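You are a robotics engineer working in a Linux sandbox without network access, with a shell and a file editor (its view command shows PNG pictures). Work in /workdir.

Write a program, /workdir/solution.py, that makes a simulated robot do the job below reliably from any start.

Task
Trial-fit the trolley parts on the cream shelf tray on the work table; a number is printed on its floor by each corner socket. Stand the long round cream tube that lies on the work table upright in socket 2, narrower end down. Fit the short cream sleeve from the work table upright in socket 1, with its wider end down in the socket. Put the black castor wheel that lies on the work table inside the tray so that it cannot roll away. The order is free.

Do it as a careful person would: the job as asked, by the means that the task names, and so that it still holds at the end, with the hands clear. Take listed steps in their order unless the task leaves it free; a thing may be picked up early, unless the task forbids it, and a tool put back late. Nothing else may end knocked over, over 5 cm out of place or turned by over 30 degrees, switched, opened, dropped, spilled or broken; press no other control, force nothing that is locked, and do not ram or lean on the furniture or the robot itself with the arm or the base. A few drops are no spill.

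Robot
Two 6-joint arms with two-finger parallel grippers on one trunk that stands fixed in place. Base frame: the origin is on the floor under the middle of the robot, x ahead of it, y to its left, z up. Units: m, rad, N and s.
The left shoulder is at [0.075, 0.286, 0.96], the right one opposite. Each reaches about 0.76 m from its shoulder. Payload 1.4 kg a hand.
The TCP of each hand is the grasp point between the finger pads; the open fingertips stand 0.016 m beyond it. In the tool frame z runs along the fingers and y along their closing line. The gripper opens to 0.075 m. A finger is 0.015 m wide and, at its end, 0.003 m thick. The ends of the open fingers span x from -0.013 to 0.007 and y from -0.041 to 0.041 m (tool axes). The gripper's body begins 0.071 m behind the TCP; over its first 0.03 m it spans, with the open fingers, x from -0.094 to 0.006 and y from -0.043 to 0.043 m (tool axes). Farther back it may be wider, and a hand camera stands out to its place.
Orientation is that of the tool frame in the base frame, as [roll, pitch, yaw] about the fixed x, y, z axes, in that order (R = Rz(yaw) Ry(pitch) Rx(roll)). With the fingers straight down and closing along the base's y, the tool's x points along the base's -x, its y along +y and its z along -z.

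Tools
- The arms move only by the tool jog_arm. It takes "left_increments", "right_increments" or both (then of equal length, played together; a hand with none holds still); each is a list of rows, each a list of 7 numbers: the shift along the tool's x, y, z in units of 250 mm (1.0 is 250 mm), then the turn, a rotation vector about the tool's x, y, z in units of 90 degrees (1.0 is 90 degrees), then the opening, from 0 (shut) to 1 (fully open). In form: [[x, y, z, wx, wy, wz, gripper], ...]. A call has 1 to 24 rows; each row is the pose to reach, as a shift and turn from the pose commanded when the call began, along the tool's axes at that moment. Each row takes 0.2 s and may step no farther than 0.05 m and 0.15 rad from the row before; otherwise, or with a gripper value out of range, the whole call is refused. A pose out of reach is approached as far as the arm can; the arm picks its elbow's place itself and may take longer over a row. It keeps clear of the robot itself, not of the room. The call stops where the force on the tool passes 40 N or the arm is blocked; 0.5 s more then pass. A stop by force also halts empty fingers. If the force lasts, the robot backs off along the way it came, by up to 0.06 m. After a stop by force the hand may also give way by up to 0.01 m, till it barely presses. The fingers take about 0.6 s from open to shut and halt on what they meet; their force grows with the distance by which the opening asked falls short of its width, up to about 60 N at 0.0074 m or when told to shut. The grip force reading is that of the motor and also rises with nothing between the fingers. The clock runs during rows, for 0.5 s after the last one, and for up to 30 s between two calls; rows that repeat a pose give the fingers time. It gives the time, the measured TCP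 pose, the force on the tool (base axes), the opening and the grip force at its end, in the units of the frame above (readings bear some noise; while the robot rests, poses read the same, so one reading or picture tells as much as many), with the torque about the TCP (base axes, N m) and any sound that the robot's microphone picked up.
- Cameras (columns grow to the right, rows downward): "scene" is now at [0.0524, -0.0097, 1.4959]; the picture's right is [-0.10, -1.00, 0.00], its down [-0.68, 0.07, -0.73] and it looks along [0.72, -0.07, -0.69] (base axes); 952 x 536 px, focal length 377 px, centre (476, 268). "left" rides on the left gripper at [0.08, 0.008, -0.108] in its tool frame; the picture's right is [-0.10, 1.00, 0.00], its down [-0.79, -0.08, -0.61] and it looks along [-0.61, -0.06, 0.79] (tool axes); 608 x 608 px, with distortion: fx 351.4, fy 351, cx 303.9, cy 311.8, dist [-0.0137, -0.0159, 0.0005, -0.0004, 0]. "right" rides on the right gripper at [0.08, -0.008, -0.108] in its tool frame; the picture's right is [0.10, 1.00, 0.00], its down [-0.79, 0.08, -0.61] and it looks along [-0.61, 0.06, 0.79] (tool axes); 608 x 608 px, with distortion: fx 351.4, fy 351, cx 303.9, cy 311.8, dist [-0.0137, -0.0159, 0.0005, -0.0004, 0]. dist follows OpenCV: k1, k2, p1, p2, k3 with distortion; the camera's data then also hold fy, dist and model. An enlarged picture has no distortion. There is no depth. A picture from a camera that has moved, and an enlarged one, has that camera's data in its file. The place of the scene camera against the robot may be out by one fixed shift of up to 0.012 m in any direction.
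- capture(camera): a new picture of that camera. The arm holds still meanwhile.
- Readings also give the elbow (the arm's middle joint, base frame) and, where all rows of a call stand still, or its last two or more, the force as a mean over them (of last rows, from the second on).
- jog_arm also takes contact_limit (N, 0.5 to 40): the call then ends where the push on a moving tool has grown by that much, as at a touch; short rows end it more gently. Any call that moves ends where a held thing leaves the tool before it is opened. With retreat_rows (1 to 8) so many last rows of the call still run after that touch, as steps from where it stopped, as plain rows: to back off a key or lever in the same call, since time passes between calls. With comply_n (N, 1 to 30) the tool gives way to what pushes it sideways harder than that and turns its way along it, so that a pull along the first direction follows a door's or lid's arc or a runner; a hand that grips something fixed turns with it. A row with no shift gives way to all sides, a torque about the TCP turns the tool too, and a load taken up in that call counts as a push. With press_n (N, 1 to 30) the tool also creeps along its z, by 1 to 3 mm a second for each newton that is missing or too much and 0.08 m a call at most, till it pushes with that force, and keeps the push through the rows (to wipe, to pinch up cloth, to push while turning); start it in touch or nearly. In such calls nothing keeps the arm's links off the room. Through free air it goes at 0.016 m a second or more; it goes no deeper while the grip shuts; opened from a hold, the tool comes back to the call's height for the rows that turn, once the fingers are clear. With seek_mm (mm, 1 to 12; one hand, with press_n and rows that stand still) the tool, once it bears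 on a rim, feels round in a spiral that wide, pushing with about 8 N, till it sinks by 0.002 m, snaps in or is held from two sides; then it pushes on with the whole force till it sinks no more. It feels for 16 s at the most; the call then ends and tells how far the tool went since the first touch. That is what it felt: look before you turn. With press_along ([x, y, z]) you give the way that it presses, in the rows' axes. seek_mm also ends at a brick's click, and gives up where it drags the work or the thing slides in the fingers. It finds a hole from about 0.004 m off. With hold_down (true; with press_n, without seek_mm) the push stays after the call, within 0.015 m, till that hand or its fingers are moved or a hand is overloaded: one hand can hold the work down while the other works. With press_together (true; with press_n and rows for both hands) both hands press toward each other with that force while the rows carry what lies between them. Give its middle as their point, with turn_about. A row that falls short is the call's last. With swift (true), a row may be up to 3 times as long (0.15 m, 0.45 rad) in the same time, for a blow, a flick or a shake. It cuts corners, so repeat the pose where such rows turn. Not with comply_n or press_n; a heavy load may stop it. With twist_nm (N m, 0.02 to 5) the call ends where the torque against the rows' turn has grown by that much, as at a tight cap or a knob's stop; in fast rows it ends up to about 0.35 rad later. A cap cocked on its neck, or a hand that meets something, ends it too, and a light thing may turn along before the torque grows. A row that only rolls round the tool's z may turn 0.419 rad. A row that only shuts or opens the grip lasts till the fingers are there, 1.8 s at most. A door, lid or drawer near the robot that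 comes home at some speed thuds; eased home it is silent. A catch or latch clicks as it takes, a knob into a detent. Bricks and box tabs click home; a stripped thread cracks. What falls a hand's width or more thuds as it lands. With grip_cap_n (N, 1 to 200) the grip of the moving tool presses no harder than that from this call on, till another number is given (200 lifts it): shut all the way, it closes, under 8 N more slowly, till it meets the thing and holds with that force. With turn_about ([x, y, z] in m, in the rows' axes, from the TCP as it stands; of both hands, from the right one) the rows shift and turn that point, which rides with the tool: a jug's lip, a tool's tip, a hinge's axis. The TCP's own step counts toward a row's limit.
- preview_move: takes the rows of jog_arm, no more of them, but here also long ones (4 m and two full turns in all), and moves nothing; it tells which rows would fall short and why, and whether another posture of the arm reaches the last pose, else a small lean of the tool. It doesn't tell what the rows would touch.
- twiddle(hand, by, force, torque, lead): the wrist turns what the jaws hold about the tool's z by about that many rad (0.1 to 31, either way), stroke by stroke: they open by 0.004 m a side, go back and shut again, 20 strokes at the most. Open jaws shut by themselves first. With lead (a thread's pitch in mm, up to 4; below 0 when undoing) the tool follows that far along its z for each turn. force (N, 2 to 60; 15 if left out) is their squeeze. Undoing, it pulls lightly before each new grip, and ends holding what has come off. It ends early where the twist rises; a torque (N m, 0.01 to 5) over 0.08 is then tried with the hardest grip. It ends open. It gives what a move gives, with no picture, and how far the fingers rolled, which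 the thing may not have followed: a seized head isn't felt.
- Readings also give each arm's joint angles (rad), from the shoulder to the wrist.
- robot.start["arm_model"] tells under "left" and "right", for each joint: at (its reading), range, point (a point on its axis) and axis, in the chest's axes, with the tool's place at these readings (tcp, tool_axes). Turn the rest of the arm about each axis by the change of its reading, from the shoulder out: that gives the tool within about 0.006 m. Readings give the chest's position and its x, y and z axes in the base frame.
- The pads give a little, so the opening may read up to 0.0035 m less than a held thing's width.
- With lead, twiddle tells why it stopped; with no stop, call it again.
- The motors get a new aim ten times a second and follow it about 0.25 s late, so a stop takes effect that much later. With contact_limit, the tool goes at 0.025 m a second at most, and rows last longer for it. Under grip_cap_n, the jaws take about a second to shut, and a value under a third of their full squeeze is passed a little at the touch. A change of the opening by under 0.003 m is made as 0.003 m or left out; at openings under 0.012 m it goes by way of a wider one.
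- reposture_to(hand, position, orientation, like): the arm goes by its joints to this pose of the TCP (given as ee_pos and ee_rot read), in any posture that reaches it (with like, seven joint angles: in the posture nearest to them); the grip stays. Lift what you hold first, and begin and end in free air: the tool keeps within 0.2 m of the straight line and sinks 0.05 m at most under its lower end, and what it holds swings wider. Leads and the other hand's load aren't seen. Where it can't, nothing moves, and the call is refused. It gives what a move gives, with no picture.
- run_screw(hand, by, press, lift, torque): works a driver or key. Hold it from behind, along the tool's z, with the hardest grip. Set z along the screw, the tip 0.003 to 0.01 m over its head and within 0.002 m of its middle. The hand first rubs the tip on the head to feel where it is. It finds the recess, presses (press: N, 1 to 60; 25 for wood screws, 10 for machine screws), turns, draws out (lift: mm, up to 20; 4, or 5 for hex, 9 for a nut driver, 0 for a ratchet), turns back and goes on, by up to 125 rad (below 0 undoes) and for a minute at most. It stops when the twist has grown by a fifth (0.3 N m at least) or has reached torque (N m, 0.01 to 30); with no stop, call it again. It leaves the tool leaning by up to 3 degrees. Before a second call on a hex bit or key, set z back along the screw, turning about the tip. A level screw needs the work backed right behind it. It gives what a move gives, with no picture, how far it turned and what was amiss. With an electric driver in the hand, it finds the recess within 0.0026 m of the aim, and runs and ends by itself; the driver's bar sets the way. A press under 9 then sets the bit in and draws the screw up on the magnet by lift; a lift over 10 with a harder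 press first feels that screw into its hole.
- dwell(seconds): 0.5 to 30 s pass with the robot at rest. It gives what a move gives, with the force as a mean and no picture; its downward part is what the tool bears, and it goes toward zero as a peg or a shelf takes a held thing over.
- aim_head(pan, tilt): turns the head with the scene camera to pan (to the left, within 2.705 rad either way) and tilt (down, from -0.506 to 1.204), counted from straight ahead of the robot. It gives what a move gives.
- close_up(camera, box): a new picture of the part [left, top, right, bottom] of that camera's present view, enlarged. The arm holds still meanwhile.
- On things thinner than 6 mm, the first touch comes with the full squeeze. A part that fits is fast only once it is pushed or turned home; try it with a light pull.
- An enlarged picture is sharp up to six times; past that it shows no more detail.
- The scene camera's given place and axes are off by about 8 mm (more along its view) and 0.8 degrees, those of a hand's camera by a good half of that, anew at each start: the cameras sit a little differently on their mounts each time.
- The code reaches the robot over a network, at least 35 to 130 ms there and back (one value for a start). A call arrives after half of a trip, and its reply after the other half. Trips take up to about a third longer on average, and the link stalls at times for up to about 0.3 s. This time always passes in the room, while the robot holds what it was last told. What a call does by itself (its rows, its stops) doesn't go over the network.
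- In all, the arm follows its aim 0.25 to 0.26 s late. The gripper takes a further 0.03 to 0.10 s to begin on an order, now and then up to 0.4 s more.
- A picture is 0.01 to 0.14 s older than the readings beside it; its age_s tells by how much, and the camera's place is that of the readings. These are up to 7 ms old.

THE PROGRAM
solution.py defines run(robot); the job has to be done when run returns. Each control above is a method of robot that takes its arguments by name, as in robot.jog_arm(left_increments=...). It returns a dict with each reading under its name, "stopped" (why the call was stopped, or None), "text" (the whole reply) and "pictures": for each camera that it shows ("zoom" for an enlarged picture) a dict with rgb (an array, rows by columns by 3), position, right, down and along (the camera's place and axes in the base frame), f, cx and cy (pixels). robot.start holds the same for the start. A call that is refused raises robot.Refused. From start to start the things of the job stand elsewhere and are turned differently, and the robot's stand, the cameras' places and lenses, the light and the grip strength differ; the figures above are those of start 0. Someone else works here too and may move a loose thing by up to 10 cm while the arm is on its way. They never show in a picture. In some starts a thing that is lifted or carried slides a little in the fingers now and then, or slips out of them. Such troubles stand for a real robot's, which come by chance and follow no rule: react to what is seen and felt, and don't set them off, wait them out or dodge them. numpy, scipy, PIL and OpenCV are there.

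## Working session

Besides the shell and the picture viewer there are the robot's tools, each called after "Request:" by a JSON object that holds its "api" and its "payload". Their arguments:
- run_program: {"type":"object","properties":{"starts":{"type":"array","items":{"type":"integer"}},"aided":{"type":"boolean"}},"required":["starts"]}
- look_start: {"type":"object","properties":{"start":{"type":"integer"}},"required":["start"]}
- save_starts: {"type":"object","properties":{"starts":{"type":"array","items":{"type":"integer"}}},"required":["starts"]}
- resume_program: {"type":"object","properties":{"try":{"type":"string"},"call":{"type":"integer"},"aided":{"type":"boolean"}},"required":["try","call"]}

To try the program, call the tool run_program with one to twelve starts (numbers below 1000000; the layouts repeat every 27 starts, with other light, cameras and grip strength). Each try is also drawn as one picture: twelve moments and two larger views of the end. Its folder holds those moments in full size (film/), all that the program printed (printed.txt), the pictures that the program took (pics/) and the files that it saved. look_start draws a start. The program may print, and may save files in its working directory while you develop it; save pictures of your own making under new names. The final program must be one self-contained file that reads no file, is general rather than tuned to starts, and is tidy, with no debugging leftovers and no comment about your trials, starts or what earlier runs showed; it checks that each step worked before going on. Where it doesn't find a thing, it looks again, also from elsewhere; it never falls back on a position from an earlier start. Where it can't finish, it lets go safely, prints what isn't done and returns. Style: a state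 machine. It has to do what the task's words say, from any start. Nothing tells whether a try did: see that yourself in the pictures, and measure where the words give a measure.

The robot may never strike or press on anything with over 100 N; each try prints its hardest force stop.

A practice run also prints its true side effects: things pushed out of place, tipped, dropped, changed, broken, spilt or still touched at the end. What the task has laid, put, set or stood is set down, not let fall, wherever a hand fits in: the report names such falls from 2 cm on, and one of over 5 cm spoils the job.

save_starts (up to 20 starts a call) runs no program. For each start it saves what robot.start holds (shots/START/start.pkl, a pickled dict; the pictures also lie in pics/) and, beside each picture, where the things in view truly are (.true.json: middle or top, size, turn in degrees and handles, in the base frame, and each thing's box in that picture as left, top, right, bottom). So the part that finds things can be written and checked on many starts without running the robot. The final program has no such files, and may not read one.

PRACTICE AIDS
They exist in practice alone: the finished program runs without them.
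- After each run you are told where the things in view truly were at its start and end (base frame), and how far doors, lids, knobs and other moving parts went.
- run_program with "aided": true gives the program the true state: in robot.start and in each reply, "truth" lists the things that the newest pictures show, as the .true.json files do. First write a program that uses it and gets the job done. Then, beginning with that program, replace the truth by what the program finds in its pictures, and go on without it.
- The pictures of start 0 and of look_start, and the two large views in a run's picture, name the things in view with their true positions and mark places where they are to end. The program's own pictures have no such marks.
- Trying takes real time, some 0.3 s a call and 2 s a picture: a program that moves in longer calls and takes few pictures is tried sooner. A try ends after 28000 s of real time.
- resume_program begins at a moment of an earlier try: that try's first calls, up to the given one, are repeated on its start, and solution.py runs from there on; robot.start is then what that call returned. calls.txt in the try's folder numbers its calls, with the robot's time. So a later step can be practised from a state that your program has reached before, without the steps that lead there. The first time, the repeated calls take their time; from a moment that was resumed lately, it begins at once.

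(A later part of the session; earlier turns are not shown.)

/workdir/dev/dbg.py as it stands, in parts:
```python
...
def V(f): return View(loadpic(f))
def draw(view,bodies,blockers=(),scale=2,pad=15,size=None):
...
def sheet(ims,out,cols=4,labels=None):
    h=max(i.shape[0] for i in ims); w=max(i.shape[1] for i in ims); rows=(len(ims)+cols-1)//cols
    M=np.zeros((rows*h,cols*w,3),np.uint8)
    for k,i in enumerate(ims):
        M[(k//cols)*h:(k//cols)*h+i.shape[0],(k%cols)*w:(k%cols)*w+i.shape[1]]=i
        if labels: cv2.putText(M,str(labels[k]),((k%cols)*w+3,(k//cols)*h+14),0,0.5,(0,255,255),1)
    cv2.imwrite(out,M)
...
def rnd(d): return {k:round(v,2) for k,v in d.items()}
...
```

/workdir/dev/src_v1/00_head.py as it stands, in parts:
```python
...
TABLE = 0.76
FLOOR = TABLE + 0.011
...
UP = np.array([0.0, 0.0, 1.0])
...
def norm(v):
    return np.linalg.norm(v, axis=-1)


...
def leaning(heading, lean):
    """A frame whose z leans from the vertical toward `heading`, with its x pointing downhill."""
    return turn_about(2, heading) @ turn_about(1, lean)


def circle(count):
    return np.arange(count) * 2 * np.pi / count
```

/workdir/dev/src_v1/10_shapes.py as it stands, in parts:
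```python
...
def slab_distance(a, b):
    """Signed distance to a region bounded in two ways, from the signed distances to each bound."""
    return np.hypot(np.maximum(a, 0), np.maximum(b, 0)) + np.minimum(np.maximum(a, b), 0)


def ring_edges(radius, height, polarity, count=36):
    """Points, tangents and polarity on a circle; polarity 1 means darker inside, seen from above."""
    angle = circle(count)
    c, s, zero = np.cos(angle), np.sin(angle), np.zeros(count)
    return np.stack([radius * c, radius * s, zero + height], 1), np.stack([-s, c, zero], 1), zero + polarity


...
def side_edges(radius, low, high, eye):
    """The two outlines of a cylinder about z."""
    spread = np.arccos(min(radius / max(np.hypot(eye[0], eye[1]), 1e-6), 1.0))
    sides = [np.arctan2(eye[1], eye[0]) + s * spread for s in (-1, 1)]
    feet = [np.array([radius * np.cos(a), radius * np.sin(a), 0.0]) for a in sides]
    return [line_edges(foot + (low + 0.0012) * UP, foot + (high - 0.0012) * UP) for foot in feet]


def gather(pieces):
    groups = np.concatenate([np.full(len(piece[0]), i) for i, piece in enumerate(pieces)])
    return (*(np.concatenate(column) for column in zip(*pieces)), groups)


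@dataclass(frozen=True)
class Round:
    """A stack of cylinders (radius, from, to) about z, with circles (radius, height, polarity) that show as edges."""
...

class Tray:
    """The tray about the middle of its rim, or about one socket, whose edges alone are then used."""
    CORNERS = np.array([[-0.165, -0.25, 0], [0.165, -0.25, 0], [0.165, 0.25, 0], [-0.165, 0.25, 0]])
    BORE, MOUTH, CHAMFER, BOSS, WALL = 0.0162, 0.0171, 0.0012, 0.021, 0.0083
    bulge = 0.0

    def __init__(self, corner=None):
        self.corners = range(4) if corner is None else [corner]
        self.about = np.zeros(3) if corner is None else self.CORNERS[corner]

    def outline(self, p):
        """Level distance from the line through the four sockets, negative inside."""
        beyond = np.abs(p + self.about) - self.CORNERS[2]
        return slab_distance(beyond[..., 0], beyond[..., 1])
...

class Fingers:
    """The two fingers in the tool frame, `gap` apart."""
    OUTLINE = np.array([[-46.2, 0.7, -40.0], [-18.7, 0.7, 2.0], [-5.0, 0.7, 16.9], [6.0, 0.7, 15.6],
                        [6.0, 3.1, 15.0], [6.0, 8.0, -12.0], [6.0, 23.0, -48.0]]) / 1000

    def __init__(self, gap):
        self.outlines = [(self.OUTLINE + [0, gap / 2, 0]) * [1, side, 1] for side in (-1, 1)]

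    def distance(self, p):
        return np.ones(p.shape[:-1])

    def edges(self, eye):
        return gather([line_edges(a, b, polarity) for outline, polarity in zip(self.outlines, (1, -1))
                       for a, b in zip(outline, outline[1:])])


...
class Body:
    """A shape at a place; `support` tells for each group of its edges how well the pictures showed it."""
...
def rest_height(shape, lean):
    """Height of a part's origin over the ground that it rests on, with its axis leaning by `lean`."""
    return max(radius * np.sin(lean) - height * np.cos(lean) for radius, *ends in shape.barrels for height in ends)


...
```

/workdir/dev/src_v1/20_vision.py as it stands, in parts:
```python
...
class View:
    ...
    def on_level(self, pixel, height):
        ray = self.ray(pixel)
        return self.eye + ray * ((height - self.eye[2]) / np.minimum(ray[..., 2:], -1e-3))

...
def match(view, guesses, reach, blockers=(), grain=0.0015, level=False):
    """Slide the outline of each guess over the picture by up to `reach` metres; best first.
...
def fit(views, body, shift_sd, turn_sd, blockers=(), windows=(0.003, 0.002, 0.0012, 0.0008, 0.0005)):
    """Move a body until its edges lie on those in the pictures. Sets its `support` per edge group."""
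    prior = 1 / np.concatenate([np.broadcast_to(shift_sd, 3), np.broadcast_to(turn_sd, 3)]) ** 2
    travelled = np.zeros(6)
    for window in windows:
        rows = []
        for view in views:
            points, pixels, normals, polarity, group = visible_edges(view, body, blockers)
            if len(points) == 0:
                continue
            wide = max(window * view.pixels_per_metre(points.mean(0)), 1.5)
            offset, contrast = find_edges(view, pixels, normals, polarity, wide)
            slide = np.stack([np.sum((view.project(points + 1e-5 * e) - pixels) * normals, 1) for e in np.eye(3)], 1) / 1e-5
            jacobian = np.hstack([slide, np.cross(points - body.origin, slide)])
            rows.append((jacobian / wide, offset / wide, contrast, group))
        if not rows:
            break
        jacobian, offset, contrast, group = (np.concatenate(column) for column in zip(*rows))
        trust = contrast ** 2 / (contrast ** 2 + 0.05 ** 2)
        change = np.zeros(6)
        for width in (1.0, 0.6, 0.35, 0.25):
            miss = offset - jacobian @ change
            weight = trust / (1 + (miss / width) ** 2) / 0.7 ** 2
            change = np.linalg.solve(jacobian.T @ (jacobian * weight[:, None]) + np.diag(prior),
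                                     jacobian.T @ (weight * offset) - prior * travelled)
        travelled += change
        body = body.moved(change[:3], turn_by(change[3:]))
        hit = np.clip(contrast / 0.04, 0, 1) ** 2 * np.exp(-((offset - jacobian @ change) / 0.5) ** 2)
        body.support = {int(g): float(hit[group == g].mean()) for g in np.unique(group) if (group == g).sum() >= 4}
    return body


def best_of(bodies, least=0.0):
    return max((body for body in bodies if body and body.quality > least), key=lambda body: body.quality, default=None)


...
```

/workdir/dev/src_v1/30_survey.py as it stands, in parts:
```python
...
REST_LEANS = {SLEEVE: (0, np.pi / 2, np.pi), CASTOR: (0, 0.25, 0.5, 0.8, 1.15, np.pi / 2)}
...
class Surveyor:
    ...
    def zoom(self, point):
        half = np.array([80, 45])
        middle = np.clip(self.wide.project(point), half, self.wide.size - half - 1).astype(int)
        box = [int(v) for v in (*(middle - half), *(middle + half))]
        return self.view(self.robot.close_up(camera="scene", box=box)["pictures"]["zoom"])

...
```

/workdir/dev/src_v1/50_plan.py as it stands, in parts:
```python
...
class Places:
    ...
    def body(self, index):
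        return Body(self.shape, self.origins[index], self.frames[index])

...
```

View /tmp/a.png

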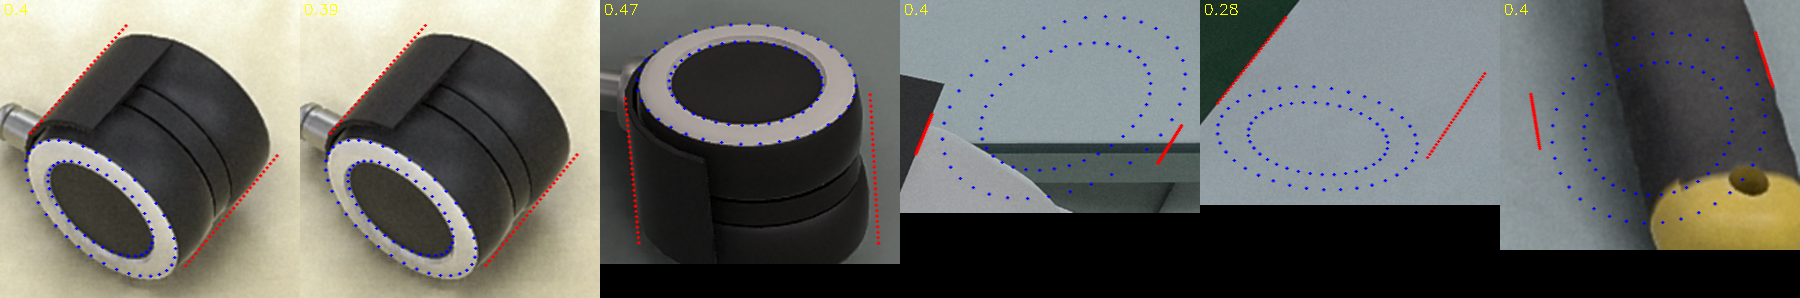

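```bash
cd /workdir/dev && python - <<'EOF'
import re
p='src/10_shapes.py'; s=open(p).read()
a=s.index('@dataclass(frozen=True)\nclass Round'); b=s.index('class Tray')
s=s[:a]+'''class Shape:
    bulge = 0.0  # how far pieces that the shape leaves out may stand out of it
    faint = 0.04  # the least contrast of its edges
    play = 0.0  # how far its edges may be from where the shape has them


class Round(Shape):
    """A stack of cylinders (radius, from, to) about z, with circles (radius, height, polarity) that show as edges."""

    def __init__(self, name, barrels, rings=()):
        self.name, self.barrels, self.rings = name, barrels, rings
        self.length = barrels[-1][2]
        self.radius = max(barrel[0] for barrel in barrels)
        low, high = barrels[0][1] + self.radius, self.length - self.radius
        self.spine = np.linspace(low, max(low, high), 2 + int(self.length / 0.025))[:, None] * UP
        self.skin = np.vstack([ring_edges(radius, height, 0, 16)[0] for radius, low, high in barrels
                               for height in np.linspace(low, high, 2 + int((high - low) / 0.008))])

    def distance(self, p):
        r = np.hypot(p[..., 0], p[..., 1])
        return np.min([slab_distance(r - radius, np.abs(p[..., 2] - (low + high) / 2) - (high - low) / 2)
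                       for radius, low, high in self.barrels], 0)

    def edges(self, eye):
        pieces = [ring_edges(radius, height, polarity * np.sign(eye[2] - height))
                  for radius, height, polarity in self.rings
                  if not polarity or abs(eye[2] - height) > 0.25 * norm(eye[:2])]
        for barrel in self.barrels:
            pieces += side_edges(*barrel, eye)
        return gather(pieces)


class Wheel(Round):
    """A black twin wheel about its middle, with a white ring on each face. Its stem is left out."""
    bulge, faint, play = 0.02, 0.15, 0.0006

    def edges(self, eye):
        near = np.sign(eye[2])
        pieces = [ring_edges(self.radius, -near * FAR, near), *side_edges(self.radius, -0.02, 0.02, eye)]
        if abs(eye[2]) > 0.0236 + 0.15 * norm(eye[:2]):
            pieces += [ring_edges(RO, near * HH, -near), ring_edges(RI, near * HH, near)]
        else:
            pieces += [ring_edges(self.radius, near * 0.0225, 0)]
        return gather(pieces)


FAR,RO,RI,HH=0.02,0.0223,0.0156,0.0236
POST = Round("long tube", ((0.0156, 0, 0.02), (0.0175, 0.02, 0.34)),
             ((0.0156, 0, 0), (0.0138, 0, 1), (0.0175, 0.02, 0), (0.0175, 0.34, 0)))
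SLEEVE = Round("short sleeve", ((0.0156, 0.0005, 0.0335), (0.0129, 0.0335, 0.0535)),
               ((0.0156, 0.0005, 0), (0.0156, 0.0335, 0), (0.0129, 0.0535, 0), (0.0117, 0.0535, 1)))
CASTOR = Wheel("castor wheel", ((0.025, -0.0225, 0.0225),))


'''+s[b:]
s=s.replace('class Tray:','class Tray(Shape):').replace('class Fingers:','class Fingers(Shape):').replace("0.021, 0.0083\n    bulge = 0.0\n","0.021, 0.0083\n")
open(p,'w').write(s)
p='src/20_vision.py'; s=open(p).read()
s=s.replace("wide = max(window * view","wide = max(max(window, 2 * body.shape.play) * view")
s=s.replace("trust = contrast ** 2 / (contrast ** 2 + 0.05 ** 2)","trust = contrast ** 2 / (contrast ** 2 + 1.5 * body.shape.faint ** 2)")
s=s.replace("np.clip(contrast / 0.04, 0, 1)","np.clip(contrast / body.shape.faint, 0, 1)")
open(p,'w').write(s)
EOF
cat > t5.py <<'EOF'
import dbg
from dbg import *
def guesses(shape,middle,ground):
    return [Body(shape, np.append(middle, ground + rest_height(shape, lean)), leaning(turn, lean)) for lean in REST_LEANS[shape] for turn in circle(1 + int(24 * np.sin(lean)))]
data=[]
for f,gr in (('008_start12/pics/132_zoom',FLOOR),('008_start12/pics/211_zoom',FLOOR),('008_start22/pics/015_zoom',TABLE),('003_start1/pics/007_zoom',TABLE),('008_start12/pics/044_zoom',TABLE),('008_start12/pics/015_zoom',TABLE),('008_start12/pics/133_zoom',TABLE),('008_start12/pics/134_zoom',TABLE),('008_start12/pics/135_zoom',TABLE),('008_start22/pics/016_zoom',TABLE)):
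    v=V(f); mid=v.on_level(v.size/2,TABLE+.02)[:2]
    ms=match(v,guesses(CASTOR,mid,gr),0.08 if '003' in f else 0.035,level=True)[:8]
    fs=[fit([v],b,(0.01,0.01,0.003),0.1) for b in ms]
    b=best_of(fs); print(f,round(b.quality,2),rnd(b.support),b.origin,round(np.degrees(b.lean))); data.append((v,b))
sheet([draw(v,[b],size=340) for v,b in data],'/tmp/a.png',5,[round(b.quality,2) for v,b in data])
good=[(v,b) for v,b in data[:6] if b.quality>.45]
for name,vals in (('FAR',(.016,.018,.02,.021,.0225)),('RO',(.0213,.0218,.0223,.0228)),('RI',(.0146,.0151,.0156,.0161)),('HH',(.0215,.0225,.0236,.0245))):
    sc=[]
    for x in vals:
        setattr(dbg,name,x); sc.append(np.mean([fit([v],b,(0.01,0.01,0.003),0.1).quality for v,b in good]))
    setattr(dbg,name,vals[int(np.argmax(sc))]); print(name,vals,np.round(sc,2))
EOF
python t5.py
```

```text
008_start12/pics/132_zoom 0.47 {0: 0.02, 1: 0.24, 2: 0.78, 3: 0.73, 4: 0.6} [0.5888 0.0315 0.7952] 90
008_start12/pics/211_zoom 0.27 {0: 0.05, 1: 0.99, 2: 0.0, 3: 0.04} [0.4166 0.8725 0.796 ] 83
008_start22/pics/015_zoom 0.51 {0: 0.06, 1: 0.77, 2: 0.0, 3: 0.82, 4: 0.88} [ 0.4164 -0.3425  0.7909] 30
003_start1/pics/007_zoom 0.55 {0: 0.05, 1: 0.84, 2: 0.0, 3: 0.96, 4: 0.91} [ 0.3586 -0.3016  0.7908] 29
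008_start12/pics/044_zoom 0.27 {0: 0.05, 1: 0.99, 2: 0.0, 3: 0.04} [0.4223 0.887  0.7852] 83
008_start12/pics/015_zoom 0.3 {0: 0.01, 1: 0.0, 2: 0.84, 3: 0.36} [0.1189 0.6691 0.7935] 45
008_start12/pics/133_zoom 0.29 {0: 0.02, 1: 0.0, 2: 0.84, 3: 0.29} [0.119  0.664  0.7936] 46
008_start12/pics/134_zoom 0.27 {0: 0.06, 1: 0.99, 2: 0.0, 3: 0.04} [0.4286 0.8872 0.785 ] 83
008_start12/pics/135_zoom 0.3 {0: 0.27, 1: 0.0, 2: 0.88, 3: 0.03} [ 0.7895 -0.4217  0.7935] 49
008_start22/pics/016_zoom 0.25 {0: 0.11, 1: 0.0, 2: 0.95, 3: 0.12, 4: 0.06} [ 0.9115 -0.464   0.7849] 87
FAR (0.016, 0.018, 0.02, 0.021, 0.0225) [0.47 0.48 0.48 0.48 0.48]
RO (0.0213, 0.0218, 0.0223, 0.0228) [0.4  0.46 0.48 0.47]
RI (0.0146, 0.0151, 0.0156, 0.0161) [0.43 0.49 0.48 0.42]
HH (0.0215, 0.0225, 0.0236, 0.0245) [0.55 0.49 0.49 0.48]
```

View /tmp/a.png

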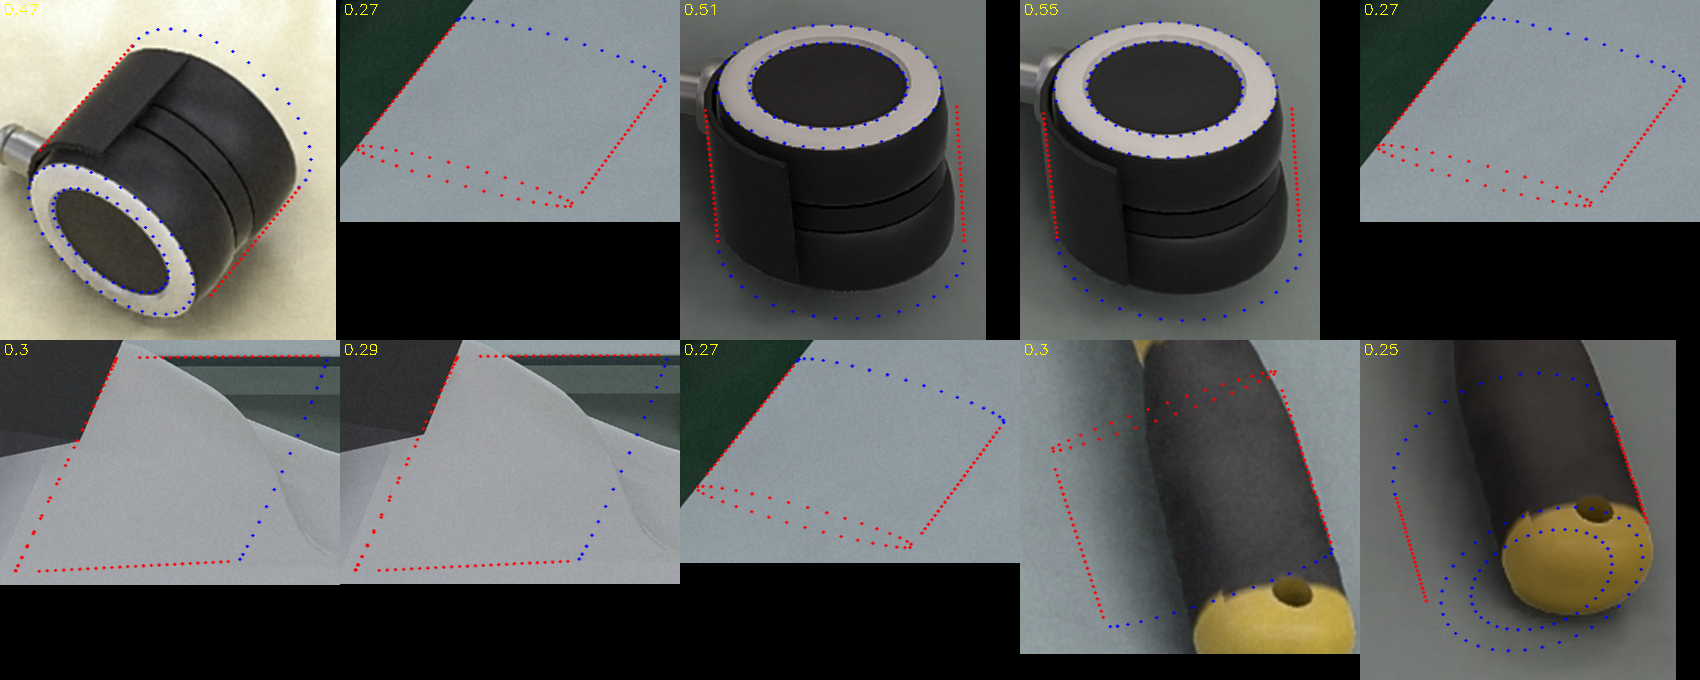

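```bash
cd /workdir/dev && sed -i 's/FAR,RO,RI,HH=0.02,0.0223,0.0156,0.0236/FAR,RO,RI,HH,RF,RS=0.017,0.0222,0.0154,0.0211,0.0245,0.0245/; s/(0.025, -0.0225, 0.0225)/(0.0245, -0.0205, 0.0205)/; s/ring_edges(self.radius, -near \* FAR, near), \*side_edges(self.radius, -0.02, 0.02, eye)/ring_edges(RF, -near * FAR, near), *side_edges(RS, -0.018, 0.018, eye)/' src/10_shapes.py && python - <<'EOF'
s=open('t5.py').read()
a=s.index("for f,gr in"); b=s.index("    v=V(f)")
s=s[:a]+"""fl=[('008_start12/pics/132_zoom',FLOOR),('008_start22/pics/015_zoom',TABLE),('003_start1/pics/007_zoom',TABLE)]
for f in sorted(glob.glob('/workdir/runs/007_*/pics/*zoom.json'))+sorted(glob.glob('/workdir/runs/008_start22/pics/*zoom.json'))[10:]:
    v=V(f[:-5]); c=v.rgb[200:340,400:550].mean(2)
    if 0.15<(c<55).mean()<0.7 and (v.rgb.mean(2)<55).mean()<0.04: fl.append((f[:-5],TABLE))
print(len(fl)); fl=fl[:15]
for f,gr in fl:
"""+s[b:]
s=s.replace("good=[(v,b) for v,b in data[:6] if b.quality>.45]","good=[(v,b) for v,b in data if b.quality>.45]").replace("print(f,round","print(f[-25:],round")
a=s.index("for name,vals"); b=s.index("    sc=[]")
s=s[:a]+"for name,vals in 2*(('FAR',(.015,.016,.017,.018,.019)),('RO',(.0216,.0219,.0222,.0225)),('RI',(.0148,.0151,.0154,.0157)),('HH',(.0205,.0211,.0217)),('RS',(.0245,.025,.0255))):\n"+s[b:]
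s=s.replace("size=340","size=250")
open('t5.py','w').write(s)
EOF
python t5.py
```

```text
28
008_start12/pics/132_zoom 0.7 {0: 0.81, 1: 0.75, 2: 0.64, 3: 0.71, 4: 0.59} [0.5857 0.0329 0.7964] 90
008_start22/pics/015_zoom 0.58 {0: 0.33, 1: 0.77, 2: 0.42, 3: 0.68, 4: 0.72} [ 0.4212 -0.3441  0.7876] 28
003_start1/pics/007_zoom 0.65 {0: 0.69, 1: 0.63, 2: 0.49, 3: 0.67, 4: 0.76} [ 0.364  -0.3032  0.7854] 27
007_start36/pics/016_zoom 0.63 {0: 0.72, 1: 0.55, 2: 0.41, 3: 0.68, 4: 0.78} [ 0.2713 -0.4043  0.7847] 26
008_start22/pics/081_zoom 0.32 {0: 0.71, 1: 0.06, 2: 0.5, 3: 0.0} [ 0.9447 -0.4775  0.7908] 61
008_start22/pics/208_zoom 0.3 {0: 0.33, 1: 0.0, 2: 0.87, 3: 0.01} [ 0.9301 -0.4614  0.7916] 45
008_start22/pics/223_zoom 0.29 {0: 0.3, 1: 0.0, 2: 0.85, 3: 0.01} [ 0.9242 -0.4592  0.7917] 46
008_start22/pics/269_zoom 0.33 {0: 0.73, 1: 0.09, 2: 0.49, 3: 0.0} [ 0.9447 -0.4775  0.7906] 61
008_start22/pics/304_zoom 0.33 {0: 0.72, 1: 0.09, 2: 0.51, 3: 0.0} [ 0.9448 -0.4774  0.7906] 61
008_start22/pics/345_zoom 0.6 {0: 0.62, 1: 0.64, 2: 0.25, 3: 0.62, 4: 0.89} [ 0.5411 -0.0331  0.7866] 3
008_start22/pics/366_zoom 0.6 {0: 0.6, 1: 0.64, 2: 0.25, 3: 0.65, 4: 0.88} [ 0.5408 -0.0331  0.7869] 3
008_start22/pics/367_zoom 0.3 {0: 0.31, 1: 0.0, 2: 0.88, 3: 0.02} [ 0.9299 -0.4613  0.7917] 45
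008_start22/pics/391_zoom 0.6 {0: 0.6, 1: 0.64, 2: 0.26, 3: 0.63, 4: 0.88} [ 0.5408 -0.0331  0.7868] 3
008_start22/pics/392_zoom 0.31 {0: 0.33, 1: 0.0, 2: 0.88, 3: 0.02} [ 0.93   -0.4612  0.7917] 45
008_start22/pics/416_zoom 0.61 {0: 0.6, 1: 0.64, 2: 0.29, 3: 0.62, 4: 0.88} [ 0.5413 -0.0331  0.7865] 3
FAR (0.015, 0.016, 0.017, 0.018, 0.019) [0.62 0.64 0.63 0.59 0.56]
RO (0.0216, 0.0219, 0.0222, 0.0225) [0.6  0.63 0.64 0.64]
RI (0.0148, 0.0151, 0.0154, 0.0157) [0.6  0.62 0.64 0.63]
HH (0.0205, 0.0211, 0.0217) [0.63 0.64 0.64]
RS (0.0245, 0.025, 0.0255) [0.64 0.64 0.7 ]
FAR (0.015, 0.016, 0.017, 0.018, 0.019) [0.67 0.7  0.7  0.66 0.63]
RO (0.0216, 0.0219, 0.0222, 0.0225) [0.65 0.69 0.7  0.69]
RI (0.0148, 0.0151, 0.0154, 0.0157) [0.62 0.67 0.7  0.7 ]
HH (0.0205, 0.0211, 0.0217) [0.69 0.7  0.71]
RS (0.0245, 0.025, 0.0255) [0.64 0.63 0.71]
```

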